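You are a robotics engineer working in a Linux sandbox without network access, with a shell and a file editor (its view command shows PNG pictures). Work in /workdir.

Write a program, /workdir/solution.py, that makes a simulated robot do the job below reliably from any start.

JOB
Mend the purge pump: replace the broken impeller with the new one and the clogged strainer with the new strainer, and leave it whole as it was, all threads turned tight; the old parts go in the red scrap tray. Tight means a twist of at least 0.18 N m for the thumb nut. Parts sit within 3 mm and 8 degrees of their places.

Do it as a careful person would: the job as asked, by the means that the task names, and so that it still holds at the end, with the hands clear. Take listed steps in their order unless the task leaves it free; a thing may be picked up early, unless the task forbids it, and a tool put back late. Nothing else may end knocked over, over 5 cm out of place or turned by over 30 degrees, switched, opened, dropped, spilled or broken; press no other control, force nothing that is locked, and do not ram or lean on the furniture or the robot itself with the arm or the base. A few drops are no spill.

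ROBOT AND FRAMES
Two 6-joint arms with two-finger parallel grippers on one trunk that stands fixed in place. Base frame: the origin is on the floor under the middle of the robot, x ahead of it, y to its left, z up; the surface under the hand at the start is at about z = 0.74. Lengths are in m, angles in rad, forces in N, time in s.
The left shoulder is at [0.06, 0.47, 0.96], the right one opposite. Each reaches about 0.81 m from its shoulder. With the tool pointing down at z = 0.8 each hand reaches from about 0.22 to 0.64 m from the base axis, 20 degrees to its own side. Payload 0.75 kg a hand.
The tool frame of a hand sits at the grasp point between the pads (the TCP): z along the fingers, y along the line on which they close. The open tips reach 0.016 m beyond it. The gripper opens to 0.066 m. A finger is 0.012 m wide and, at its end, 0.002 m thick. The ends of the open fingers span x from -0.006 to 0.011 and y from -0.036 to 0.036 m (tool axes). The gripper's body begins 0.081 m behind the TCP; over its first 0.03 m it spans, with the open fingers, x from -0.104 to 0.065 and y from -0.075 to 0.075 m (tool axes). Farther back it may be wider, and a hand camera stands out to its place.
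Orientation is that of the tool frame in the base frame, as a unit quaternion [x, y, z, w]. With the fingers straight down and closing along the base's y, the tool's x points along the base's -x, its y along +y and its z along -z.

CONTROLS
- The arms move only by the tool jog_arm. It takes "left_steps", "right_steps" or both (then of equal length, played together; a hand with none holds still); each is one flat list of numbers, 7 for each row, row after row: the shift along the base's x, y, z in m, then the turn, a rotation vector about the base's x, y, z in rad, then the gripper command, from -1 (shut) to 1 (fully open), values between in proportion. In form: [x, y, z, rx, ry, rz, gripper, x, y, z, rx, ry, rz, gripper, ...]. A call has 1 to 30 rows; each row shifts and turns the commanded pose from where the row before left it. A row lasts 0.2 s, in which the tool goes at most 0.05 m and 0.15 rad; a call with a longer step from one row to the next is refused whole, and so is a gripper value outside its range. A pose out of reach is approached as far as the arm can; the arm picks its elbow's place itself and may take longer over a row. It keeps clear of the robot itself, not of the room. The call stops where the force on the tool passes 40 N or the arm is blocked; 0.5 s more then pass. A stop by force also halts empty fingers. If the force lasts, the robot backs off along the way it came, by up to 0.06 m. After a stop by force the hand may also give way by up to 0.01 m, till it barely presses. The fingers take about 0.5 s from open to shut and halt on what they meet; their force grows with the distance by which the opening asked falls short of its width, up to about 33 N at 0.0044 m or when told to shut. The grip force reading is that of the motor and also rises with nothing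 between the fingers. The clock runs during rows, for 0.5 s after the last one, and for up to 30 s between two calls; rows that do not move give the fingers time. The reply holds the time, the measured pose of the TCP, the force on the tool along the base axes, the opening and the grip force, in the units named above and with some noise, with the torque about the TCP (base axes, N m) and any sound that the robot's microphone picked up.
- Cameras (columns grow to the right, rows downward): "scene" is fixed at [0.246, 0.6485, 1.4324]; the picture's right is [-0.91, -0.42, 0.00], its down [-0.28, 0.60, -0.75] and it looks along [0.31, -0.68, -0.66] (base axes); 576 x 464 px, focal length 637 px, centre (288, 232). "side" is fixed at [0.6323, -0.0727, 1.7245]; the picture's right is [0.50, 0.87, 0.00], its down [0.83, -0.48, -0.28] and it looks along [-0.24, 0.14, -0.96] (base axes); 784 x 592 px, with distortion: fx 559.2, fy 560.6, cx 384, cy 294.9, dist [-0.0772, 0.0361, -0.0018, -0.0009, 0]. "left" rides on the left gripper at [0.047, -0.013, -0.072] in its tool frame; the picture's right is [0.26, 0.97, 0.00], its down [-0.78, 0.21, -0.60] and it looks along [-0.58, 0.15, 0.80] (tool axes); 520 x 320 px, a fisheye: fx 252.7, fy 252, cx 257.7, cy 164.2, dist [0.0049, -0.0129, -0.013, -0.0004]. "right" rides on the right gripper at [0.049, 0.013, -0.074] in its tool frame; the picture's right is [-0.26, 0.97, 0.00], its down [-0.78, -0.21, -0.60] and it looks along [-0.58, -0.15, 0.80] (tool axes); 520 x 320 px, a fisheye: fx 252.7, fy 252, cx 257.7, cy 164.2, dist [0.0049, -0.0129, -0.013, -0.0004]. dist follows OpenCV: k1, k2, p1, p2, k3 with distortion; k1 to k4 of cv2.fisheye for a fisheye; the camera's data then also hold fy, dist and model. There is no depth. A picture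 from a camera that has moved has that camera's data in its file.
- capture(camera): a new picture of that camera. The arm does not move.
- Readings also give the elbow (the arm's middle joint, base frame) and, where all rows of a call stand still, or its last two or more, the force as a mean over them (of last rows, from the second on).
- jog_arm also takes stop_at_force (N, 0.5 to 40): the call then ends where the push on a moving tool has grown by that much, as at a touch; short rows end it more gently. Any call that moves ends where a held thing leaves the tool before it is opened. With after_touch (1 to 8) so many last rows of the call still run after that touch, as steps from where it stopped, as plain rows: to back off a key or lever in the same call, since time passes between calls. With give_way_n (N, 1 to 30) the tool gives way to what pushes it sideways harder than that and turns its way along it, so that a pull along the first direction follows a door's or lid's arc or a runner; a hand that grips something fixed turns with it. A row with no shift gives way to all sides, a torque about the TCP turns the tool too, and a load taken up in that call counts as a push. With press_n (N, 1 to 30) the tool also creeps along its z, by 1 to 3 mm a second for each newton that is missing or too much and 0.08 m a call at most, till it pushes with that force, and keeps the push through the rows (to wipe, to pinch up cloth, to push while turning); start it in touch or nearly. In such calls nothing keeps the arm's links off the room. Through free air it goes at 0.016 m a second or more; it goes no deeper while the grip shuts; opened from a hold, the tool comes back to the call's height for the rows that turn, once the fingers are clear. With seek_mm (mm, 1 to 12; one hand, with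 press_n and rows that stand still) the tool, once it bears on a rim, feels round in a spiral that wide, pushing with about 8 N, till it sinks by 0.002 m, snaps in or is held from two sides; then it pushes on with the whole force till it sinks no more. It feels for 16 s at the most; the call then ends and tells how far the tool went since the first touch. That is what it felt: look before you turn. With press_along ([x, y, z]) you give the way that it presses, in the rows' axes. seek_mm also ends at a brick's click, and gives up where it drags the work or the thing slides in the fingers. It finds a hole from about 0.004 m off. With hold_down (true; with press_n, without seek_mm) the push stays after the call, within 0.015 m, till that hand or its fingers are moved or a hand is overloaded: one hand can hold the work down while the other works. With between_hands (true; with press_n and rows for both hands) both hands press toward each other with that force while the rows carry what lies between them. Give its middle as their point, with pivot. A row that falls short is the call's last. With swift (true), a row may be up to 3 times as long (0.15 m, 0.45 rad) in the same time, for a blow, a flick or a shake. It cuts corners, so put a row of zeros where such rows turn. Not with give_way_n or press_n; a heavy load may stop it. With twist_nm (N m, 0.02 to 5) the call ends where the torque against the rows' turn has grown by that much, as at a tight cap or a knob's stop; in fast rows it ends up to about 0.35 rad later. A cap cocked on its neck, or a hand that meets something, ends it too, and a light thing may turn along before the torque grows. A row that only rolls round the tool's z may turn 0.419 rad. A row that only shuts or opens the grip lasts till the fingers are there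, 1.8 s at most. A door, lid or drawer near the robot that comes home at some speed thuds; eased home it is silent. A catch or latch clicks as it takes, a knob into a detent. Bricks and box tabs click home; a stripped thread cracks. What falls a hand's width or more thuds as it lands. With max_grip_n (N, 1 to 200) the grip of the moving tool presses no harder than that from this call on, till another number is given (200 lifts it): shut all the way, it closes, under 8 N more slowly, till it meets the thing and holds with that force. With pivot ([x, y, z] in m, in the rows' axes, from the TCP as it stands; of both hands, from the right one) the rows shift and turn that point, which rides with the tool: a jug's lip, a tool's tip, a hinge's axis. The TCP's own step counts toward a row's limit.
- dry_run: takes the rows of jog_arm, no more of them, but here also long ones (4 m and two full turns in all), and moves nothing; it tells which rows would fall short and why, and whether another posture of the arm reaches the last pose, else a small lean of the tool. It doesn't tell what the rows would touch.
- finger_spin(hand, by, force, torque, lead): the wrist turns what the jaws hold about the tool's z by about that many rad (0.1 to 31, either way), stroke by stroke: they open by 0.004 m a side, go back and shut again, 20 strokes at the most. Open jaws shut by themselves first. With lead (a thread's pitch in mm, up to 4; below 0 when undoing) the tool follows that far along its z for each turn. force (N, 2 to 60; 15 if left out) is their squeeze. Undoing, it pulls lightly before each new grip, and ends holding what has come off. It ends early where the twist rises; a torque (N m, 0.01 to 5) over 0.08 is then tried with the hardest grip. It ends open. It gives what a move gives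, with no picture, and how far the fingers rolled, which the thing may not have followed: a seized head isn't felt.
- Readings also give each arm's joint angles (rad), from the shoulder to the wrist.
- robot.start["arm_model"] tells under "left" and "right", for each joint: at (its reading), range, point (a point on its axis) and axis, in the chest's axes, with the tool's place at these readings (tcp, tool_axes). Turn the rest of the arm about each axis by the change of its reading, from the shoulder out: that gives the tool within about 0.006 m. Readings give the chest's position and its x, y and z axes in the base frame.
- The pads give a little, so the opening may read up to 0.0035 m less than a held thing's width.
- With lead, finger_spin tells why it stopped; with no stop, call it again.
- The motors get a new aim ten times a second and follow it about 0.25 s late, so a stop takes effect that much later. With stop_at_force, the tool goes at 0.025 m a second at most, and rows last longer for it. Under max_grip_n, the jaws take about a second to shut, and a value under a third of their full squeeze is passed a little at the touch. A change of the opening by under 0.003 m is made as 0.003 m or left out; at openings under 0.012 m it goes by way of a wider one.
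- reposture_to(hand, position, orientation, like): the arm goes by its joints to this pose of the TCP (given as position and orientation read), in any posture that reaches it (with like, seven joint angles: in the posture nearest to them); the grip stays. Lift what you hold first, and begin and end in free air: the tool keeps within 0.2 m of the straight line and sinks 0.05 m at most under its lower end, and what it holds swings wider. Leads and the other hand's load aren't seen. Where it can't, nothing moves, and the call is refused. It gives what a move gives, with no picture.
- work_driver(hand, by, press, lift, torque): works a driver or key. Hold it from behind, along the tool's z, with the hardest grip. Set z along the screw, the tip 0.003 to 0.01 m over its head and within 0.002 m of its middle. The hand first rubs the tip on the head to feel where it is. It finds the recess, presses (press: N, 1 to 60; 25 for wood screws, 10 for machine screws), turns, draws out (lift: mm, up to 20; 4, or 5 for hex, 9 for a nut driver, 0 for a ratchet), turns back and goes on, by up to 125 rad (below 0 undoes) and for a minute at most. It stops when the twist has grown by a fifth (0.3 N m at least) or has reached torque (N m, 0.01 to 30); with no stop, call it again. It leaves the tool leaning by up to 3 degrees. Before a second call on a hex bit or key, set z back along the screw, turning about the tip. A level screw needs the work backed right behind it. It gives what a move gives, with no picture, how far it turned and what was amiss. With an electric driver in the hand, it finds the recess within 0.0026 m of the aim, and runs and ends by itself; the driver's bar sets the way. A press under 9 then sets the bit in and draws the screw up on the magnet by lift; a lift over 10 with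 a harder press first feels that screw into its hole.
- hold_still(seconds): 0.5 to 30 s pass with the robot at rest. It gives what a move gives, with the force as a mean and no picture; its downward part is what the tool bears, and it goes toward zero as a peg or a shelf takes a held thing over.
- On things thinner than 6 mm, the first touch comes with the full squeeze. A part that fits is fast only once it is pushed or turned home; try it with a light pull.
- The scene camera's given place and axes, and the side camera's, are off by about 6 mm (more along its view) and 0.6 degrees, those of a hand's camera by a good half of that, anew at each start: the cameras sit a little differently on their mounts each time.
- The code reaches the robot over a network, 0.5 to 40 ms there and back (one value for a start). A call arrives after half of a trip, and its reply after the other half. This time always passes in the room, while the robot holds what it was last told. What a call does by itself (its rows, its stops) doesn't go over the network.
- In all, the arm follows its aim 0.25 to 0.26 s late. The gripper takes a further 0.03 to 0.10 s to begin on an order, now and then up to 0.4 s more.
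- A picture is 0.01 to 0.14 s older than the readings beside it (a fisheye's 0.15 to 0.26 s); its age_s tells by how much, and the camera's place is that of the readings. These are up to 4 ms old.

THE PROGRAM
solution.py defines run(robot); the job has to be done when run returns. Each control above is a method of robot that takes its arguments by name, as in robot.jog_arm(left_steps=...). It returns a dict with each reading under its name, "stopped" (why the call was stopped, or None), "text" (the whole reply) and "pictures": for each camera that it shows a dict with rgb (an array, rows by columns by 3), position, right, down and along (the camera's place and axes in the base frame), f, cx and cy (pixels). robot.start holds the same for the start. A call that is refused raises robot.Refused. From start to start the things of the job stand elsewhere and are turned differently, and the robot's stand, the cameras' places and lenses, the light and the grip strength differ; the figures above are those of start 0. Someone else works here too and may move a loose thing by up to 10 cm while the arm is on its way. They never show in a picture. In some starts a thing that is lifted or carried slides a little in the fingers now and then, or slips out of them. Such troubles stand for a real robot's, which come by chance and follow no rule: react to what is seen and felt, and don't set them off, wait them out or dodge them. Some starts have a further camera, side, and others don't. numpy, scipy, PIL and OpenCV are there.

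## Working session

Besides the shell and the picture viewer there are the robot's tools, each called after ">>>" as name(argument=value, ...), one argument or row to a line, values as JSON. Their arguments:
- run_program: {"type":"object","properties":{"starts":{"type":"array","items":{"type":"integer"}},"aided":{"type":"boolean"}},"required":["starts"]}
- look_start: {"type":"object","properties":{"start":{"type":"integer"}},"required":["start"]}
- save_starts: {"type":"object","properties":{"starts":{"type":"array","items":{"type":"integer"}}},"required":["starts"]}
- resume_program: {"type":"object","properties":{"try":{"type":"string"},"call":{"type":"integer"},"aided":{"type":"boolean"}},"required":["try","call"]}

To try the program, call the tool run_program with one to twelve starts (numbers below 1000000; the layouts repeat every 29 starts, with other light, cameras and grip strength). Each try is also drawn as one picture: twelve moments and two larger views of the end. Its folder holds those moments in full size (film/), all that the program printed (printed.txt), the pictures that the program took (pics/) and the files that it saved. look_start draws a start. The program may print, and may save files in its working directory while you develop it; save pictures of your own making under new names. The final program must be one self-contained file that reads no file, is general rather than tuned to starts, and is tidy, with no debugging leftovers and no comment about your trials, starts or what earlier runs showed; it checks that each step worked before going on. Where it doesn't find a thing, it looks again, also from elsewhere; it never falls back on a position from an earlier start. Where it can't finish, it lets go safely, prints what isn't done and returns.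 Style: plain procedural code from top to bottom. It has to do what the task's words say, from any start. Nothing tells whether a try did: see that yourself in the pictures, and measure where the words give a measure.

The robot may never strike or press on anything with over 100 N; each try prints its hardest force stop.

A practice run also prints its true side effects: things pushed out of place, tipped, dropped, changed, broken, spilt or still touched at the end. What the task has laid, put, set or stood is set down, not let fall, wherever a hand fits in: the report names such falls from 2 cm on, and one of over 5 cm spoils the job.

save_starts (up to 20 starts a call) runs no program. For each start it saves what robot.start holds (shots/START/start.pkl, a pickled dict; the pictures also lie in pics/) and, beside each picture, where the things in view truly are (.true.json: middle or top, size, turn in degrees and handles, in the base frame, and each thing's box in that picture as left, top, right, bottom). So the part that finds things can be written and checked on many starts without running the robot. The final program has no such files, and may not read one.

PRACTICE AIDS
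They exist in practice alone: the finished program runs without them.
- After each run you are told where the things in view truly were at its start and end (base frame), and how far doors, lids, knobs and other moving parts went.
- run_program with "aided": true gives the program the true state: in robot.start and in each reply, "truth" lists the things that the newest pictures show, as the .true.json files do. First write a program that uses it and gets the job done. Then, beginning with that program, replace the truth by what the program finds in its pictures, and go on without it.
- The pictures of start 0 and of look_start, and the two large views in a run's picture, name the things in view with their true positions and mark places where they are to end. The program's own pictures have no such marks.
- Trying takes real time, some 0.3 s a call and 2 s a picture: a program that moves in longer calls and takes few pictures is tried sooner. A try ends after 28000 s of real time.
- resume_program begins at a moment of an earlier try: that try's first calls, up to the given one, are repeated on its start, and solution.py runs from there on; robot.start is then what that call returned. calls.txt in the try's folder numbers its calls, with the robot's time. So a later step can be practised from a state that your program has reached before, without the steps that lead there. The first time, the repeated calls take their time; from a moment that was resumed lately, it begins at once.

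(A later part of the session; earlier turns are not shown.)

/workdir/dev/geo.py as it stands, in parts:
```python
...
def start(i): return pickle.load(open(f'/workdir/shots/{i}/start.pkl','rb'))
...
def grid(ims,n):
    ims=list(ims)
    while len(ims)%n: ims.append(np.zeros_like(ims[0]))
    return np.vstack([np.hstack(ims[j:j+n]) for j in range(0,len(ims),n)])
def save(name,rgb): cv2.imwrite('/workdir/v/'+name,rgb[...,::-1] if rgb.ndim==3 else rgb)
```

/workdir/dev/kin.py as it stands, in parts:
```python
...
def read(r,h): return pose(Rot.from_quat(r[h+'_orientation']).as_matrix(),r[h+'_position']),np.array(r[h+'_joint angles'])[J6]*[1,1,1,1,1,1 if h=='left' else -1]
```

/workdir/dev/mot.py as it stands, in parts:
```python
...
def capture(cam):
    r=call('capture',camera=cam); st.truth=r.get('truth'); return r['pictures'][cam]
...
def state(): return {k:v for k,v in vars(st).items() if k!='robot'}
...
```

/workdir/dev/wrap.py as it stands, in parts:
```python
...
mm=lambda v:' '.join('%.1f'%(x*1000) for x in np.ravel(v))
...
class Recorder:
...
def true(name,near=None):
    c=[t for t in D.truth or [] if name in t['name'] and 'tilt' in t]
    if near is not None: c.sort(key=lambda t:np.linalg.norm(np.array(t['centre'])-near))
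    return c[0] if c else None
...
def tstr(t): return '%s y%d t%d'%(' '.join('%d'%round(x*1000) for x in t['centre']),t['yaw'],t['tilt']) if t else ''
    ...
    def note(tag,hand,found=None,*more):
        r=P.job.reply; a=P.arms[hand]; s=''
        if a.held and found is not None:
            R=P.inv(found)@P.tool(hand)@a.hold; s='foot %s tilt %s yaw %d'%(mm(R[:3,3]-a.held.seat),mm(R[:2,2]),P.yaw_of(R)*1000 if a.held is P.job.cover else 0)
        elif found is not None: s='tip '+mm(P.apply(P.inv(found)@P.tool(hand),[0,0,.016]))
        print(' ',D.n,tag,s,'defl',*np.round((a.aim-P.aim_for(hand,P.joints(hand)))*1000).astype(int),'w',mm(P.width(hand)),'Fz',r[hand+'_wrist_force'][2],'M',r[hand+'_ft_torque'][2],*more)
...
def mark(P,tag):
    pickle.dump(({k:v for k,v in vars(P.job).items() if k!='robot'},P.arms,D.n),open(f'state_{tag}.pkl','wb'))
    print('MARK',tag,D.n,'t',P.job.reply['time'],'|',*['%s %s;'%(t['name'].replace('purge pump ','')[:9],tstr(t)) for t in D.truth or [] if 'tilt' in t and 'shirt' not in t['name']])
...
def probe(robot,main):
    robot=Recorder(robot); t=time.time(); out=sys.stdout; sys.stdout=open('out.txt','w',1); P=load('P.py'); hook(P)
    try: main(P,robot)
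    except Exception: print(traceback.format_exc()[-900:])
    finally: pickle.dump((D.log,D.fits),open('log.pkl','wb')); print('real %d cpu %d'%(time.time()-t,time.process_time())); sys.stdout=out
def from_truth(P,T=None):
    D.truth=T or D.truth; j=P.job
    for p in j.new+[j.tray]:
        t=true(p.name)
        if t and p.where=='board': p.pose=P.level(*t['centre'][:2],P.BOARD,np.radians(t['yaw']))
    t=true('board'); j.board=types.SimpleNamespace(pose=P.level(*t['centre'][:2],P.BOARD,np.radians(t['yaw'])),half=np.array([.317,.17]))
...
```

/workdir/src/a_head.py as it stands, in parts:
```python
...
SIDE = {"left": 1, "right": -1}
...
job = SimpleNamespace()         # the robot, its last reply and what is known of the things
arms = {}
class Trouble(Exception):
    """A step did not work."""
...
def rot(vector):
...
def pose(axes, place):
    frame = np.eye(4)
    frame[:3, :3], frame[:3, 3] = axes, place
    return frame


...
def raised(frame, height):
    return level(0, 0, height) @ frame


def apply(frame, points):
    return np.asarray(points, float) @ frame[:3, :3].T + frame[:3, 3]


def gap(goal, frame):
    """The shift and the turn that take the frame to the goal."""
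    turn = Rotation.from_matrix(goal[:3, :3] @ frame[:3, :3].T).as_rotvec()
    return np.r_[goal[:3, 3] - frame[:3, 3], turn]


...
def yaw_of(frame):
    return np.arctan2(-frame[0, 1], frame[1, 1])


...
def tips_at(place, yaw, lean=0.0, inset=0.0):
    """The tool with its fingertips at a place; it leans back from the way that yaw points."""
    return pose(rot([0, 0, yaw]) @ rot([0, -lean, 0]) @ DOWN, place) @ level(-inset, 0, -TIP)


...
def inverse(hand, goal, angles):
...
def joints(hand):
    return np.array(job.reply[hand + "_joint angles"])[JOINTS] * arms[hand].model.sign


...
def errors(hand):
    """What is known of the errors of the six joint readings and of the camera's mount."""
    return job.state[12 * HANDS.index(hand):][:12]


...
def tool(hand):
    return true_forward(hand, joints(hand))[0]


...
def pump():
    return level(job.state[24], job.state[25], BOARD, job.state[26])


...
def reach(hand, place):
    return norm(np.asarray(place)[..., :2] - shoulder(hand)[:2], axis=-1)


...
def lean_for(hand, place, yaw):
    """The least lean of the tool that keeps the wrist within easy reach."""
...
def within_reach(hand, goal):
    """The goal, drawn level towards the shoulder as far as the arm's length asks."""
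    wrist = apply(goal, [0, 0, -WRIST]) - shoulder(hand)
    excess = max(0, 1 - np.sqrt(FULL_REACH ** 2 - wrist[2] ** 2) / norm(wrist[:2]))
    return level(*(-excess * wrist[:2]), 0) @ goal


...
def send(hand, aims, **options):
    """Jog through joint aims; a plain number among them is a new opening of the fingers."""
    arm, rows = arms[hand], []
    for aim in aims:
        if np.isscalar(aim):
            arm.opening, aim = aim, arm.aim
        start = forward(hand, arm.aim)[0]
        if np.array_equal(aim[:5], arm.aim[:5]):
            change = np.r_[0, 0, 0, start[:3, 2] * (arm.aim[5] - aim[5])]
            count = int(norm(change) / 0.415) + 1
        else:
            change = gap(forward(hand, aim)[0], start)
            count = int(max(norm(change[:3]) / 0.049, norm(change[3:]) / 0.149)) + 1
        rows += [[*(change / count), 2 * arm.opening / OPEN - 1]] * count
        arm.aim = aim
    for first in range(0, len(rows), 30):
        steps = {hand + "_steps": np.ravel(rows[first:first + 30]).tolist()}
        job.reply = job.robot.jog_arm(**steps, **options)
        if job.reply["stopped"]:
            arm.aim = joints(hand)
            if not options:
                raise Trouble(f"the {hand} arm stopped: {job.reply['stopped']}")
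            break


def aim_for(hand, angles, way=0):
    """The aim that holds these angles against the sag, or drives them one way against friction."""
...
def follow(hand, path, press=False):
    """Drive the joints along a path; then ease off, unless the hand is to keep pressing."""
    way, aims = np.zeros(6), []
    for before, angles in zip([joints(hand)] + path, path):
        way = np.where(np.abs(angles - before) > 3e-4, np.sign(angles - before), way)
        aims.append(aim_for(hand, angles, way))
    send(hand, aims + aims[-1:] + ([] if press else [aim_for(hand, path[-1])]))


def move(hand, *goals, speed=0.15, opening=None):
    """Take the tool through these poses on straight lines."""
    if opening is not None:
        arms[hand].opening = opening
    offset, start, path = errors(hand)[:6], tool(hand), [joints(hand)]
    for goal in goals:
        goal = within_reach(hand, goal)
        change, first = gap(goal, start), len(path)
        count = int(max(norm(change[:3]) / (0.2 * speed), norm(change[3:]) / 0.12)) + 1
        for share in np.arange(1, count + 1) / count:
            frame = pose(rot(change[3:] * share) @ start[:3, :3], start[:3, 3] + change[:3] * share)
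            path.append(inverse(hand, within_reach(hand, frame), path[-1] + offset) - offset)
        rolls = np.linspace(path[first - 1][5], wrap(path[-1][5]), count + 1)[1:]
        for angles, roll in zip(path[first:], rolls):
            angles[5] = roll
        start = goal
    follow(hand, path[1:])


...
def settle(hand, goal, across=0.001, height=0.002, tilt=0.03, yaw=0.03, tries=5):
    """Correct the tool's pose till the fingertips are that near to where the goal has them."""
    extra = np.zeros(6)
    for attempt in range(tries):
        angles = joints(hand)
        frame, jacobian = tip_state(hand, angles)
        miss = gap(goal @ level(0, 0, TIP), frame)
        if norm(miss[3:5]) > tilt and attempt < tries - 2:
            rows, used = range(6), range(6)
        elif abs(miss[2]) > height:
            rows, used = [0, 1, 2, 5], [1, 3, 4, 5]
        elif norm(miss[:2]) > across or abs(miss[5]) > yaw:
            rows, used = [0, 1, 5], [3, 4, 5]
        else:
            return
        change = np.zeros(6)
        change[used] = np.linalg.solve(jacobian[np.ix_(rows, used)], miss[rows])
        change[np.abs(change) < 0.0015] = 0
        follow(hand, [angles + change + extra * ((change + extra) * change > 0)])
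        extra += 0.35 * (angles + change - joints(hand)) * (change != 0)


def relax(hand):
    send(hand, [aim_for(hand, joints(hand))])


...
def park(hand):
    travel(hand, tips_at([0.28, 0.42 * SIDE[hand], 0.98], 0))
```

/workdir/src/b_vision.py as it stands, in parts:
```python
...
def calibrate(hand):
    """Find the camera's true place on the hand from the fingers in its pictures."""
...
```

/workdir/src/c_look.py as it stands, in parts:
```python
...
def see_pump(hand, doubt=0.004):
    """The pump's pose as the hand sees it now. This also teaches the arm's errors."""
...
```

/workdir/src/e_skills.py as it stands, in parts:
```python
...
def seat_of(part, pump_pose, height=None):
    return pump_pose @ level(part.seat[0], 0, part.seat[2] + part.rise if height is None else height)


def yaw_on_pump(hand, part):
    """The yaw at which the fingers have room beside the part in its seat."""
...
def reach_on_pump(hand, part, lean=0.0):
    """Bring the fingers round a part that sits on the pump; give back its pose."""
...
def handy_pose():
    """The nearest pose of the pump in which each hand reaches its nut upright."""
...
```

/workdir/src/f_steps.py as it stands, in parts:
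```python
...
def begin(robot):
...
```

```bash
cd /workdir; python3 - <<'E'
import re
p='src/a_head.py'; s=open(p).read()
s=s.replace('''        if job.reply["stopped"]:
            arm.aim = joints(hand)
            if not options:
                raise Trouble(f"the {hand} arm stopped: {job.reply['stopped']}")
            break
''','''        stopped = job.reply["stopped"]
        if stopped:
            arm.aim = joints(hand)
            if options and "force" not in stopped:
                return
            raise Trouble(f"the {hand} arm {stopped}")
        if "out of reach" in job.reply["text"]:
            arm.aim = aim_for(hand, joints(hand))
            raise Trouble(f"the {hand} arm fell short")
''')
s=s.replace('''    way, aims = np.zeros(6), []
    for before, angles in zip([joints(hand)] + path, path):
        way = np.where(np.abs(angles - before) > 3e-4, np.sign(angles - before), way)
        aims.append(aim_for(hand, angles, way))
    send(hand, aims + aims[-1:] + ([] if press else [aim_for(hand, path[-1])]))
''','''    arm, way, aims = arms[hand], np.zeros(6), []
    for before, angles in zip([joints(hand)] + path, path):
        if np.abs(angles - before)[:5].max() > 0.6 or angles[2] < 0.45:
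            raise Trouble(f"the {hand} arm can't go that way smoothly")
        way = np.where(np.abs(angles - before) > 3e-4, np.sign(angles - before), way)
        aims.append(aim_for(hand, angles, way))
    send(hand, aims + aims[-1:] + ([] if press else [aim_for(hand, path[-1])]))
    if not press:       # the sum of the rows drifts off the true command; the joints tell by how much
        arm.aim = arm.aim + 0.12 * np.clip(aim_for(hand, joints(hand)) - arm.aim, -0.03, 0.03)
''')
s=s.replace('''def move(hand, *goals, speed=0.15, opening=None):''','''def move(hand, *goals, speed=0.15, opening=None, press=False):''').replace('''    follow(hand, path[1:])''','''    follow(hand, path[1:], press)''')
s=s.replace('''        change[np.abs(change) < 0.0015] = 0
''','''        change *= (np.abs(change) > 0.0015) * min(1, 0.2 / np.abs(change).max())
''')
open(p,'w').write(s)
E
cp solution.py dev/probe_014.py
cat > solution.py <<'E'
import sys; sys.path.insert(0,'/workdir/dev')
from wrap import *
def run(robot): probe(robot,main)
def main(P,robot):
    P.begin(robot); j=P.job; from_truth(P,robot.start['truth']); b=true('body'); j.state[24:]=*b['centre'][:2],np.radians(b['yaw']); start=int(os.getcwd().split('start')[-1])
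    goal=P.handy_pose(); h=min(P.HANDS,key=lambda h:P.reach(h,P.apply(P.pump(),j.domes[h].seat))+P.reach(h,P.apply(goal,j.domes[h].seat)))
    for k in P.HANDS: P.park(k)
    P.move(h,P.tips_at([.38,j.state[25]+P.SIDE[h]*.17,.904],0)); P.calibrate(h)
    P.move(h,P.pump()@P.tips_at([-.04*P.SIDE[h],-.03,.155],np.pi/2),opening=P.OPEN); P.see_pump(h,.009)
    dome=j.domes[h]
    if start in (20,27): P.yaw_on_pump=lambda hand,part:P.yaw_of(P.pump())+np.pi/2
    yaw=P.yaw_on_pump(h,dome); place=P.seat_of(dome,goal)[:3,3]; lean=P.lean_for(h,place,yaw)+.1; print(h,'goal',mm(P.gap(goal,P.pump())),'lean',lean)
    P.reach_on_pump(h,dome,lean); P.send(h,[0.]); T=P.tool(h); hold=P.inv(P.pump())@T
    def show(tag,cap=True):
        if cap: robot.capture(camera='side')
        P.note(tag,h,None,'dz',mm(P.tool(h)[2,3]-T[2,3]),'tilt',mm(P.gap(P.tool(h),T)[3:]),j.reply[h+'_wrist_force'],*((tstr(true('body')),'|',tstr(true('board'))) if cap else ()))
    show('grip')
    q=P.joints(h); off=P.errors(h)[:6]
    for lift in np.arange(.005,.05,.004):
        P.follow(h,[P.inverse(h,P.raised(T,lift),q+off)-off],True); show('lift %d'%(lift*1000),P.tool(h)[2,3]-T[2,3]>.002)
        if P.tool(h)[2,3]-T[2,3]>.005: break
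    end=goal@hold; ch=P.gap(end,T)
    for a,b in ((0,.33),(.33,.66),(.66,1)):
        P.follow(h,[P.inverse(h,P.within_reach(h,P.raised(P.pose(P.rot(ch[3:]*s)@T[:3,:3],T[:3,3]+ch[:3]*s),lift)),q+off)-off for s in np.linspace(a,b,6)[1:]],True); show('drag')
    print('miss',mm(P.gap(end,P.tool(h))))
    P.move(h,P.raised(end,-.003),speed=.02,press=True); show('down'); P.relax(h); P.send(h,[dome.opening]); show('open'); P.park(h); mark(P,'end')
E
```

```text
(no output)
```

>>> run_program(
  starts=[20,27,1,6],
  aided=true,
)

```text
start 20: the program ran to its end; ended at 45 s after 42 calls; force stops 0; side effects: none; picture: runs/015_start20/film.png
truly, at the start (base frame, m): purge pump body middle [0.461, 0.065, 0.793], turned -89.0 degrees; new impeller middle [0.518, 0.291, 0.762], turned 34.0 degrees; new strainer middle [0.441, 0.212, 0.763], turned -7.0 degrees; pump cover middle [0.461, 0.065, 0.826], turned -89.0 degrees; thumb nut middle [0.459, 0.131, 0.832], turned -89.0 degrees; thumb nut middle [0.462, -0.001, 0.832], turned -89.0 degrees; red scrap tray top [0.6, -0.205, 0.753], turned -90.0 degrees; purge pump parts board middle [0.53, 0.03, 0.744], turned -90.0 degrees; red scrap tray middle [0.6, -0.205, 0.761], turned -90.0 degrees; folded teal t-shirt middle [0.473, -0.408, 0.771], turned -89.0 degrees; folded teal t-shirt middle [0.467, -0.403, 0.75], turned -91.0 degrees; red long-sleeved top middle [0.6, 0.448, 0.768], its own corners (two of the hem, then the upper outer ends) [[0.613, 0.364, 0.744], [0.569, 0.373, 0.741], [0.527, 0.452, 0.755], [0.598, 0.508, 0.755]], the middle of its top edge [0.519, 0.469, 0.753], 15% lying open
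truly, at the end (base frame, m): purge pump body middle [0.426, 0.024, 0.793], turned -86.0 degrees; new impeller middle [0.521, 0.286, 0.762], turned 34.0 degrees; new strainer middle [0.444, 0.207, 0.763], turned -6.0 degrees; pump cover middle [0.426, 0.024, 0.826], turned -86.0 degrees; thumb nut middle [0.422, 0.09, 0.832], turned -86.0 degrees; thumb nut middle [0.431, -0.042, 0.832], turned -86.0 degrees; red scrap tray top [0.603, -0.21, 0.753], turned -90.0 degrees; folded teal t-shirt middle [0.473, -0.408, 0.771], turned -89.0 degrees; folded teal t-shirt middle [0.467, -0.403, 0.75], turned -91.0 degrees; red long-sleeved top middle [0.6, 0.448, 0.768], its own corners (two of the hem, then the upper outer ends) [[0.613, 0.364, 0.744], [0.569, 0.373, 0.741], [0.527, 0.452, 0.755], [0.598, 0.508, 0.755]], the middle of its top edge [0.519, 0.469, 0.753], 15% lying open

start 27: the program ran to its end; ended at 52 s after 50 calls; force stops 0; side effects: none; picture: runs/015_start27/film.png
truly, at the start (base frame, m): purge pump body middle [0.451, -0.107, 0.793], turned -90.0 degrees; new impeller middle [0.553, 0.118, 0.762], turned -127.0 degrees; new strainer middle [0.391, 0.154, 0.763], turned 29.0 degrees; pump cover middle [0.451, -0.107, 0.826], turned -90.0 degrees; thumb nut middle [0.451, -0.041, 0.832], turned -90.0 degrees; thumb nut middle [0.451, -0.173, 0.832], turned -90.0 degrees; red scrap tray top [0.5, -0.305, 0.753], turned -90.0 degrees; purge pump parts board middle [0.43, -0.07, 0.744], turned -90.0 degrees; red scrap tray middle [0.5, -0.305, 0.761], turned -90.0 degrees; red long-sleeved top middle [0.5, 0.348, 0.768], its own corners (two of the hem, then the upper outer ends) [[0.513, 0.264, 0.744], [0.469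, 0.273, 0.741], [0.427, 0.352, 0.755], [0.498, 0.408, 0.755]], the middle of its top edge [0.419, 0.369, 0.753], 15% lying open; folded teal t-shirt middle [0.373, -0.508, 0.771], turned -89.0 degrees; folded teal t-shirt middle [0.366, -0.503, 0.75], turned -91.0 degrees
truly, at the end (base frame, m): purge pump body middle [0.401, -0.054, 0.793], turned -97.0 degrees; new impeller middle [0.558, 0.129, 0.762], turned -127.0 degrees; new strainer middle [0.396, 0.165, 0.763], turned 29.0 degrees; pump cover middle [0.401, -0.054, 0.826], turned -97.0 degrees; thumb nut middle [0.409, 0.011, 0.832], turned -97.0 degrees; thumb nut middle [0.393, -0.12, 0.832], turned -97.0 degrees; red scrap tray top [0.504, -0.294, 0.753], turned -90.0 degrees; folded teal t-shirt middle [0.373, -0.508, 0.771], turned -89.0 degrees; folded teal t-shirt middle [0.366, -0.503, 0.75], turned -91.0 degrees; red long-sleeved top middle [0.5, 0.348, 0.768], its own corners (two of the hem, then the upper outer ends) [[0.513, 0.264, 0.744], [0.469, 0.273, 0.741], [0.427, 0.352, 0.755], [0.498, 0.408, 0.755]], the middle of its top edge [0.419, 0.369, 0.753], 15% lying open; red scrap tray middle [0.504, -0.294, 0.761], turned -90.0 degrees; yellow t-shirt middle [0.593, -0.495, 0.769], its own corners (two of the hem, then the upper outer ends) [[0.642, -0.515, 0.742], [0.576, -0.51, 0.741], [0.508, -0.515, 0.741], [0.659, -0.457, 0.741]], the middle of its top edge [0.539, -0.48, 0.762], 20% lying open

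start 1: the program ran to its end; ended at 50 s after 46 calls; force stops 0; side effects: none; picture: runs/015_start1/film.png
truly, at the start (base frame, m): purge pump body middle [0.417, 0.065, 0.793], turned -51.0 degrees; new impeller middle [0.467, 0.254, 0.762], turned -109.0 degrees; new strainer middle [0.413, 0.226, 0.763], turned -175.0 degrees; pump cover middle [0.417, 0.065, 0.826], turned -51.0 degrees; thumb nut middle [0.375, 0.116, 0.832], turned -51.0 degrees; thumb nut middle [0.458, 0.013, 0.832], turned -51.0 degrees; red scrap tray top [0.5, -0.155, 0.753], turned -90.0 degrees; purge pump parts board middle [0.43, 0.08, 0.744], turned -90.0 degrees; red scrap tray middle [0.5, -0.155, 0.761], turned -90.0 degrees; folded teal t-shirt middle [0.373, -0.358, 0.771], turned -89.0 degrees; folded teal t-shirt middle [0.367, -0.353, 0.75], turned -91.0 degrees
truly, at the end (base frame, m): purge pump body middle [0.384, 0.015, 0.793], turned -49.0 degrees; new impeller middle [0.471, 0.246, 0.762], turned -109.0 degrees; new strainer middle [0.417, 0.218, 0.763], turned -175.0 degrees; pump cover middle [0.384, 0.015, 0.826], turned -49.0 degrees; thumb nut middle [0.341, 0.065, 0.832], turned -49.0 degrees; thumb nut middle [0.427, -0.035, 0.832], turned -49.0 degrees; red scrap tray top [0.505, -0.163, 0.753], turned -90.0 degrees; folded teal t-shirt middle [0.373, -0.358, 0.771], turned -89.0 degrees; folded teal t-shirt middle [0.367, -0.353, 0.75], turned -91.0 degrees; red long-sleeved top middle [0.5, 0.498, 0.768], its own corners (two of the hem, then the upper outer ends) [[0.513, 0.414, 0.744], [0.469, 0.423, 0.741], [0.427, 0.502, 0.755], [0.498, 0.558, 0.755]], the middle of its top edge [0.419, 0.519, 0.753], 15% lying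 open; yellow t-shirt middle [0.593, -0.345, 0.769], its own corners (two of the hem, then the upper outer ends) [[0.642, -0.365, 0.742], [0.576, -0.36, 0.741], [0.508, -0.365, 0.741], [0.659, -0.307, 0.741]], the middle of its top edge [0.539, -0.33, 0.762], 20% lying open; red scrap tray middle [0.505, -0.163, 0.761], turned -90.0 degrees

start 6: the program ran to its end; ended at 51 s after 46 calls; force stops 0; side effects: none; picture: runs/015_start6/film.png
truly, at the start (base frame, m): purge pump body middle [0.447, -0.056, 0.793], turned -99.0 degrees; new impeller middle [0.492, 0.152, 0.762], turned -133.0 degrees; new strainer middle [0.33, 0.142, 0.763], turned 34.0 degrees; pump cover middle [0.447, -0.056, 0.826], turned -99.0 degrees; thumb nut middle [0.457, 0.009, 0.832], turned -99.0 degrees; thumb nut middle [0.437, -0.121, 0.832], turned -99.0 degrees; red scrap tray top [0.5, -0.305, 0.753], turned -90.0 degrees; red scrap tray middle [0.5, -0.305, 0.761], turned -90.0 degrees; purge pump parts board middle [0.43, -0.07, 0.744], turned -90.0 degrees; red long-sleeved top middle [0.5, 0.348, 0.768], its own corners (two of the hem, then the upper outer ends) [[0.513, 0.264, 0.744], [0.469, 0.273, 0.741], [0.427, 0.352, 0.755], [0.498, 0.408, 0.755]], the middle of its top edge [0.419, 0.369, 0.753], 15% lying open; folded teal t-shirt middle [0.373, -0.508, 0.771], turned -89.0 degrees; folded teal t-shirt middle [0.366, -0.503, 0.75], turned -91.0 degrees; yellow t-shirt middle [0.593, -0.495, 0.769], its own corners (two of the hem, then the upper outer ends) [[0.642, -0.515, 0.742], [0.576, -0.51, 0.741], [0.508, -0.515, 0.741], [0.659, -0.457, 0.741]], the middle of its top edge [0.539, -0.48, 0.762], 20% lying open
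truly, at the end (base frame, m): purge pump body middle [0.431, -0.024, 0.793], turned -98.0 degrees; new impeller middle [0.496, 0.161, 0.762], turned -133.0 degrees; new strainer middle [0.334, 0.15, 0.763], turned 34.0 degrees; pump cover middle [0.431, -0.024, 0.826], turned -98.0 degrees; thumb nut middle [0.44, 0.042, 0.832], turned -98.0 degrees; thumb nut middle [0.421, -0.089, 0.832], turned -98.0 degrees; red scrap tray top [0.504, -0.297, 0.753], turned -90.0 degrees; folded teal t-shirt middle [0.373, -0.508, 0.771], turned -89.0 degrees; folded teal t-shirt middle [0.366, -0.503, 0.75], turned -91.0 degrees; red long-sleeved top middle [0.5, 0.348, 0.768], its own corners (two of the hem, then the upper outer ends) [[0.513, 0.264, 0.744], [0.469, 0.273, 0.741], [0.427, 0.352, 0.755], [0.498, 0.408, 0.755]], the middle of its top edge [0.419, 0.369, 0.753], 15% lying open; red scrap tray middle [0.504, -0.297, 0.761], turned -90.0 degrees; yellow t-shirt middle [0.593, -0.495, 0.769], its own corners (two of the hem, then the upper outer ends) [[0.642, -0.515, 0.742], [0.576, -0.51, 0.741], [0.508, -0.515, 0.741], [0.659, -0.457, 0.741]], the middle of its top edge [0.539, -0.48, 0.762], 20% lying open
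```

```bash
cd /workdir; for s in 20 27 1 6; do echo == $s; grep -vE "fit |MARK" runs/015_start$s/out.txt | cut -c1-190; done
```

```text
== 20
left goal -44.9 -49.8 0.0 0.0 0.0 -9.7 lean 0.22
  20 grip  defl 0 -4 5 -3 -6 2 w 26.3 Fz -0.2 M -0.12 dz 0.0 tilt 0.0 0.0 0.0 [-4.0, 4.0, -0.2] 461 65 793 y-89 t0 | 530 30 744 y-90 t0
  21 lift 5  defl 2 -22 -8 -4 0 -7 w 26.3 Fz -8.9 M 0.06 dz 0.4 tilt 3.4 11.5 9.7 [-3.6, 2.8, -8.9]
  22 lift 9  defl 4 -27 -13 -9 3 -13 w 26.3 Fz -11.3 M 0.16 dz 0.2 tilt 6.6 17.2 15.5 [-0.4, 0.0, -11.3]
  23 lift 13  defl 4 -32 -15 -8 7 -15 w 26.3 Fz -12.1 M 0.13 dz 0.7 tilt 9.0 18.9 16.3 [1.5, -2.3, -12.1]
  24 lift 17  defl 2 -37 -20 -7 7 -15 w 26.3 Fz -11.7 M 0.1 dz 0.5 tilt 17.1 25.2 14.0 [-1.0, 1.2, -11.7]
  25 lift 21  defl 0 -42 -24 -8 10 -14 w 26.3 Fz -13.2 M 0.1 dz 0.9 tilt 20.9 28.9 12.6 [1.2, -1.9, -13.2]
  27 lift 25  defl 0 -46 -19 -7 1 -4 w 26.3 Fz -19.1 M -0.03 dz 3.6 tilt 30.3 34.4 4.0 [0.5, 0.4, -19.1] 455 71 796 y-88 t2 | 530 30 744 y-90 t0
  29 lift 29  defl 0 -50 -21 -6 0 -6 w 26.3 Fz -20.3 M 0.03 dz 5.2 tilt 35.0 37.9 5.8 [0.0, 0.2, -20.3] 454 72 797 y-88 t2 | 530 30 744 y-90 t0
  31 drag  defl 10 -10 -28 -1 5 -5 w 26.3 Fz -14.7 M 0.04 dz 8.4 tilt 33.4 27.9 11.6 [-7.7, 10.4, -14.7] 445 61 799 y-87 t4 | 530 30 744 y-90 t0
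  33 drag  defl 16 -10 -18 -3 -1 3 w 26.3 Fz -12.1 M -0.02 dz 10.7 tilt 32.7 26.3 9.6 [-8.3, 12.6, -12.1] 433 46 800 y-87 t5 | 530 30 744 y-90 t0
  35 drag  defl 20 -8 -22 -1 3 -6 w 26.3 Fz -11.9 M 0.0 dz 11.2 tilt 30.1 22.1 20.6 [-7.3, 11.6, -11.9] 421 31 801 y-86 t5 | 530 30 744 y-90 t0
miss -4.0 -11.8 -11.2 -30.2 -22.0 -25.4
  37 down  defl 20 21 12 9 -19 5 w 26.3 Fz 15.9 M 0.12 dz 1.9 tilt 11.3 -6.0 9.7 [-0.7, 4.3, 15.9] 426 24 793 y-86 t0 | 533 25 744 y-90 t0
  40 open  defl 0 0 0 0 -2 0 w 38.4 Fz 0.6 M 0.0 dz 1.9 tilt 13.0 -4.9 10.0 [-0.4, -1.1, 0.6] 426 24 793 y-86 t0 | 533 25 744 y-90 t0
real 191 cpu 2
== 27
right goal -65.1 68.0 0.0 0.0 0.0 -57.3 lean 0.1
  24 grip  defl 2 6 5 -2 -3 -8 w 34.5 Fz 7.0 M 0.04 dz 0.0 tilt 0.0 0.0 0.0 [2.1, 1.4, 7.0] 451 -107 793 y-90 t0 | 430 -70 744 y-90 t0
  25 lift 5  defl 0 -23 -10 -3 5 10 w 34.5 Fz -12.2 M 0.0 dz -0.5 tilt -1.4 9.7 -10.3 [2.6, 3.1, -12.2]
  26 lift 9  defl 0 -28 -14 -7 6 19 w 34.5 Fz -14.3 M -0.18 dz -0.6 tilt -6.9 15.7 -18.3 [-0.4, 0.1, -14.3]
  27 lift 13  defl 0 -34 -19 -7 8 24 w 34.5 Fz -17.3 M -0.19 dz -0.6 tilt -11.5 21.7 -23.6 [3.1, 3.2, -17.3]
  28 lift 17  defl 0 -39 -22 -7 7 25 w 34.5 Fz -16.9 M -0.13 dz -0.2 tilt -18.0 27.8 -24.9 [0.7, 2.6, -16.9]
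  29 lift 21  defl 0 -43 -23 -6 7 25 w 34.5 Fz -19.0 M -0.07 dz 1.4 tilt -21.9 31.2 -24.1 [0.4, 2.1, -19.0]
  31 lift 25  defl 0 -48 -25 -5 5 21 w 34.5 Fz -19.0 M -0.12 dz 2.2 tilt -29.0 37.5 -20.6 [0.5, 1.5, -19.0] 445 -113 795 y-92 t1 | 430 -70 744 y-90 t0
  33 lift 29  defl 0 -53 -26 -5 4 16 w 34.5 Fz -20.6 M -0.03 dz 3.6 tilt -34.1 41.9 -14.9 [0.9, 0.8, -20.6] 445 -115 796 y-92 t2 | 430 -70 744 y-90 t0
  35 lift 33  defl 0 -57 -27 -4 6 15 w 34.5 Fz -21.3 M -0.05 dz 4.7 tilt -38.0 45.4 -14.0 [2.3, 3.7, -21.3] 444 -115 797 y-92 t2 | 430 -70 744 y-90 t0
  37 lift 37  defl 0 -62 -28 -4 4 12 w 34.5 Fz -22.3 M -0.05 dz 6.1 tilt -43.6 50.4 -10.4 [3.5, 4.0, -22.3] 444 -117 798 y-92 t3 | 430 -70 744 y-90 t0
  39 drag  defl 20 -29 -17 1 -5 12 w 34.5 Fz -14.2 M 0.02 dz 11.3 tilt -45.4 39.4 -41.8 [-5.0, -8.1, -14.2] 432 -102 801 y-94 t5 | 430 -70 744 y-90 t0
  41 drag  defl 25 -18 -24 -2 -3 2 w 34.5 Fz -13.5 M 0.02 dz 14.9 tilt -41.9 35.7 -48.1 [-6.4, -12.0, -13.5] 412 -82 803 y-95 t7 | 430 -70 744 y-90 t0
  43 drag  defl 35 -12 -26 -1 -5 3 w 34.2 Fz -11.4 M -0.07 dz 17.3 tilt -43.3 30.8 -70.5 [-6.3, -13.7, -11.4] 394 -62 805 y-97 t8 | 430 -70 744 y-90 t0
miss -7.3 18.8 -17.3 42.8 -31.5 38.0
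  45 down  defl 35 21 11 12 -30 -2 w 34.5 Fz 20.5 M -0.01 dz 1.9 tilt -21.4 -2.7 -63.3 [-1.3, -8.4, 20.5] 401 -52 793 y-97 t0 | 435 -58 744 y-90 t0
  48 open  defl -3 -2 2 -2 2 2 w 46.1 Fz 4.0 M -0.01 dz 1.4 tilt -18.3 -2.4 -62.7 [1.3, 5.5, 4.0] 401 -54 793 y-97 t0 | 435 -59 744 y-90 t0
real 253 cpu 2
== 1
left goal -37.2 -54.5 0.0 0.0 0.0 5.1 lean 0.1
  19 grip  defl -2 2 0 2 3 1 w 26.2 Fz 1.9 M 0.04 dz 0.0 tilt 0.0 0.0 0.0 [3.9, -5.2, 1.9] 417 65 793 y-51 t0 | 430 80 744 y-90 t0
  20 lift 5  defl 0 -22 -11 0 2 0 w 26.2 Fz -10.5 M -0.05 dz -0.2 tilt 9.9 8.4 -0.0 [5.0, -5.3, -10.5]
  21 lift 9  defl 0 -26 -15 0 6 0 w 26.2 Fz -15.5 M -0.03 dz 0.2 tilt 13.7 11.7 -0.0 [-1.5, 0.8, -15.5]
  22 lift 13  defl 0 -32 -20 0 9 0 w 26.2 Fz -16.9 M 0.02 dz 0.1 tilt 19.0 16.2 -0.0 [1.1, -2.1, -16.9]
  23 lift 17  defl 0 -37 -23 0 7 0 w 26.2 Fz -17.9 M 0.03 dz 0.6 tilt 26.6 22.7 -0.0 [1.6, -0.4, -17.9]
  24 lift 21  defl 0 -42 -28 0 12 0 w 26.2 Fz -20.3 M -0.03 dz 0.5 tilt 30.4 25.9 -0.0 [2.7, -1.7, -20.3]
  25 lift 25  defl 0 -47 -30 0 10 2 w 26.2 Fz -20.5 M -0.06 dz 1.3 tilt 37.4 31.7 -2.0 [1.3, -0.6, -20.5]
  27 lift 29  defl 0 -50 -29 0 9 5 w 26.2 Fz -21.6 M -0.05 dz 3.9 tilt 39.7 33.5 -4.0 [4.1, -4.8, -21.6] 409 73 795 y-52 t2 | 430 80 744 y-90 t0
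  29 lift 33  defl 0 -55 -35 2 11 1 w 26.2 Fz -24.1 M -0.05 dz 3.8 tilt 47.6 38.1 -0.8 [4.0, -5.9, -24.1] 408 74 796 y-51 t2 | 430 80 744 y-90 t0
  31 lift 37  defl 0 -60 -38 4 13 -2 w 26.2 Fz -23.8 M -0.06 dz 4.6 tilt 51.4 41.5 1.2 [4.3, -5.4, -23.8] 407 75 797 y-51 t3 | 430 80 744 y-90 t0
  33 lift 41  defl 0 -62 -34 4 10 -3 w 26.2 Fz -24.3 M -0.03 dz 8.1 tilt 53.7 43.4 1.3 [4.1, -5.2, -24.3] 407 76 799 y-51 t4 | 430 80 744 y-90 t0
  35 drag  defl 15 -11 -32 3 5 -8 w 26.2 Fz -16.5 M 0.07 dz 19.8 tilt 40.9 27.0 20.0 [-7.0, 10.0, -16.5] 400 65 809 y-50 t11 | 430 80 744 y-90 t0
  37 drag  defl 18 -5 -30 0 6 -7 w 26.2 Fz -13.7 M 0.05 dz 23.1 tilt 33.8 22.6 22.8 [-7.1, 12.5, -13.7] 389 47 811 y-49 t13 | 430 80 744 y-90 t0
  39 drag  defl 14 -8 -26 3 0 -10 w 26.2 Fz -13.2 M 0.05 dz 22.2 tilt 40.6 22.4 21.5 [-7.6, 14.1, -13.2] 378 27 811 y-49 t12 | 430 80 744 y-90 t0
miss -1.6 -10.9 -22.2 -40.6 -22.4 -22.3
  41 down  defl 13 22 5 6 -20 -10 w 26.2 Fz 16.8 M 0.13 dz 0.2 tilt 11.3 3.3 17.1 [-1.4, 3.9, 16.8] 384 15 793 y-49 t0 | 435 72 744 y-90 t0
  44 open  defl 0 0 0 0 0 0 w 38.2 Fz -0.4 M 0.06 dz 0.2 tilt 11.3 3.3 17.1 [0.6, -1.9, -0.4] 384 15 793 y-49 t0 | 435 72 744 y-90 t0
real 216 cpu 2
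== 6
right goal -30.5 48.1 0.0 0.0 0.0 37.2 lean 0.14
  22 grip  defl 0 0 -4 2 8 1 w 34.3 Fz -0.6 M -0.09 dz 0.0 tilt 0.0 0.0 0.0 [-2.2, -1.2, -0.6] 447 -56 793 y-99 t0 | 430 -70 744 y-90 t0
  23 lift 5  defl -2 -22 -8 2 -3 13 w 34.3 Fz -9.0 M -0.11 dz 0.4 tilt -10.0 9.8 -10.1 [-1.6, -1.7, -9.0]
  24 lift 9  defl -4 -27 -12 4 5 14 w 34.3 Fz -11.9 M -0.2 dz 0.4 tilt -11.4 11.1 -10.1 [-4.1, -2.4, -11.9]
  25 lift 13  defl -4 -33 -15 4 6 14 w 34.3 Fz -13.2 M -0.16 dz 0.8 tilt -16.5 16.0 -10.2 [-3.4, -1.8, -13.2]
  26 lift 17  defl -4 -38 -18 4 8 12 w 34.3 Fz -14.5 M -0.17 dz 0.9 tilt -21.7 20.7 -8.2 [2.3, 2.4, -14.5]
  27 lift 21  defl -4 -41 -23 4 7 12 w 34.3 Fz -16.4 M -0.15 dz 1.7 tilt -28.2 26.9 -8.2 [1.0, 0.5, -16.4]
  29 lift 25  defl -4 -46 -22 5 7 8 w 34.3 Fz -20.6 M -0.07 dz 3.3 tilt -32.1 28.6 -3.0 [2.1, 3.1, -20.6] 442 -62 795 y-99 t1 | 430 -70 744 y-90 t0
  31 lift 29  defl -4 -51 -23 5 5 8 w 34.3 Fz -21.7 M -0.12 dz 4.5 tilt -37.2 33.5 -3.0 [1.8, 1.9, -21.7] 441 -63 796 y-99 t2 | 430 -70 744 y-90 t0
  33 lift 33  defl -4 -56 -23 5 5 6 w 34.3 Fz -21.6 M -0.05 dz 5.8 tilt -41.6 37.5 -1.0 [3.1, 3.7, -21.6] 440 -64 797 y-99 t2 | 430 -70 744 y-90 t0
  35 drag  defl 18 -9 -24 10 -1 17 w 34.3 Fz -13.1 M -0.19 dz 14.4 tilt -39.1 23.6 -24.3 [-8.2, -12.1, -13.1] 439 -59 803 y-100 t7 | 430 -70 744 y-90 t0
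  37 drag  defl 31 1 -27 10 -1 11 w 34.3 Fz -8.2 M -0.09 dz 18.7 tilt -35.2 18.3 -26.2 [-9.3, -15.3, -8.2] 436 -50 806 y-101 t9 | 430 -70 744 y-90 t0
  39 drag  defl 24 -8 -13 11 -11 12 w 34.3 Fz -8.4 M -0.1 dz 17.9 tilt -39.7 19.6 -14.2 [-8.4, -14.9, -8.4] 425 -30 805 y-100 t9 | 430 -70 744 y-90 t0
miss -6.7 14.3 -17.9 39.9 -19.2 32.0
  41 down  defl 32 21 11 14 -22 7 w 34.3 Fz 13.9 M -0.06 dz 1.5 tilt -13.0 -2.8 -13.3 [-0.4, -8.2, 13.9] 431 -24 793 y-98 t0 | 434 -62 744 y-90 t0
  44 open  defl 2 1 -2 0 -1 0 w 46.2 Fz -1.8 M 0.01 dz 1.4 tilt -14.6 -1.5 -15.3 [1.2, 0.6, -1.8] 431 -24 793 y-98 t0 | 434 -62 744 y-90 t0
real 222 cpu 2
```

```bash
cd /workdir; cat dev/geo.py; python3 - <<'E'
import sys; sys.path.insert(0,'dev')
import geo,numpy as np
ims=[]
for i in (0,9,12,20,27,33):
    S=geo.start(i); ims+=[S['pictures'][c]['rgb'] for c in ('left','right')]
geo.save('hs.png',geo.grid(ims,4)) if 0 else None
import cv2
cv2.imwrite('v/hs.png',np.vstack([np.hstack(ims[k:k+4]) for k in (0,4,8)])[...,::-1])
E
```

```text
import numpy as np, cv2, json, pickle, glob
def camR(p): return np.array([p['right'],p['down'],p['along']],float).T
def project(p,P,R=None,c=None):
    R=camR(p) if R is None else R
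    c=np.array(p['position']) if c is None else c
    q=(np.asarray(P,float)-c)@R
    return proj_cam(p,q)
def proj_cam(p,q):
    m=p.get('model'); f=p['f']; fy=p.get('fy',f)
    if m=='fisheye':
        r=np.hypot(q[...,0],q[...,1])+1e-12; th=np.arctan2(r,q[...,2]); k=p['dist']; t2=th*th
        d=th*(1+t2*(k[0]+t2*(k[1]+t2*(k[2]+t2*k[3]))))
        x,y=q[...,0]/r*d,q[...,1]/r*d
    else:
        x,y=q[...,0]/q[...,2],q[...,1]/q[...,2]
        if m=='radial':
            k1,k2,p1,p2,k3=p['dist']; r2=x*x+y*y; s=1+r2*(k1+r2*(k2+r2*k3))
            x,y=x*s+2*p1*x*y+p2*(r2+2*x*x), y*s+p1*(r2+2*y*y)+2*p2*x*y
    return np.stack([p['cx']+f*x,p['cy']+fy*y],-1)
def topview(p,z,x0=0.2,x1=0.75,y0=-0.5,y1=0.5,res=0.002):
    xs=np.arange(x1,x0,-res); ys=np.arange(y1,y0,-res)
    X,Y=np.meshgrid(xs,ys,indexing='ij')
    uv=project(p,np.stack([X,Y,np.full_like(X,z)],-1)).astype(np.float32)
    return cv2.remap(p['rgb'],uv[...,0],uv[...,1],cv2.INTER_LINEAR)
def start(i): return pickle.load(open(f'/workdir/shots/{i}/start.pkl','rb'))
def truth(i):
    T={}
    for f in sorted(glob.glob(f'/workdir/shots/{i}/pics/*.true.json')):
        for t in json.load(open(f))['things']:
            if 'centre' in t: T[(t['name'],tuple(t['centre']))]=t
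    return list(T.values())
def grid(ims,n):
    ims=list(ims)
    while len(ims)%n: ims.append(np.zeros_like(ims[0]))
    return np.vstack([np.hstack(ims[j:j+n]) for j in range(0,len(ims),n)])
def save(name,rgb): cv2.imwrite('/workdir/v/'+name,rgb[...,::-1] if rgb.ndim==3 else rgb)
```

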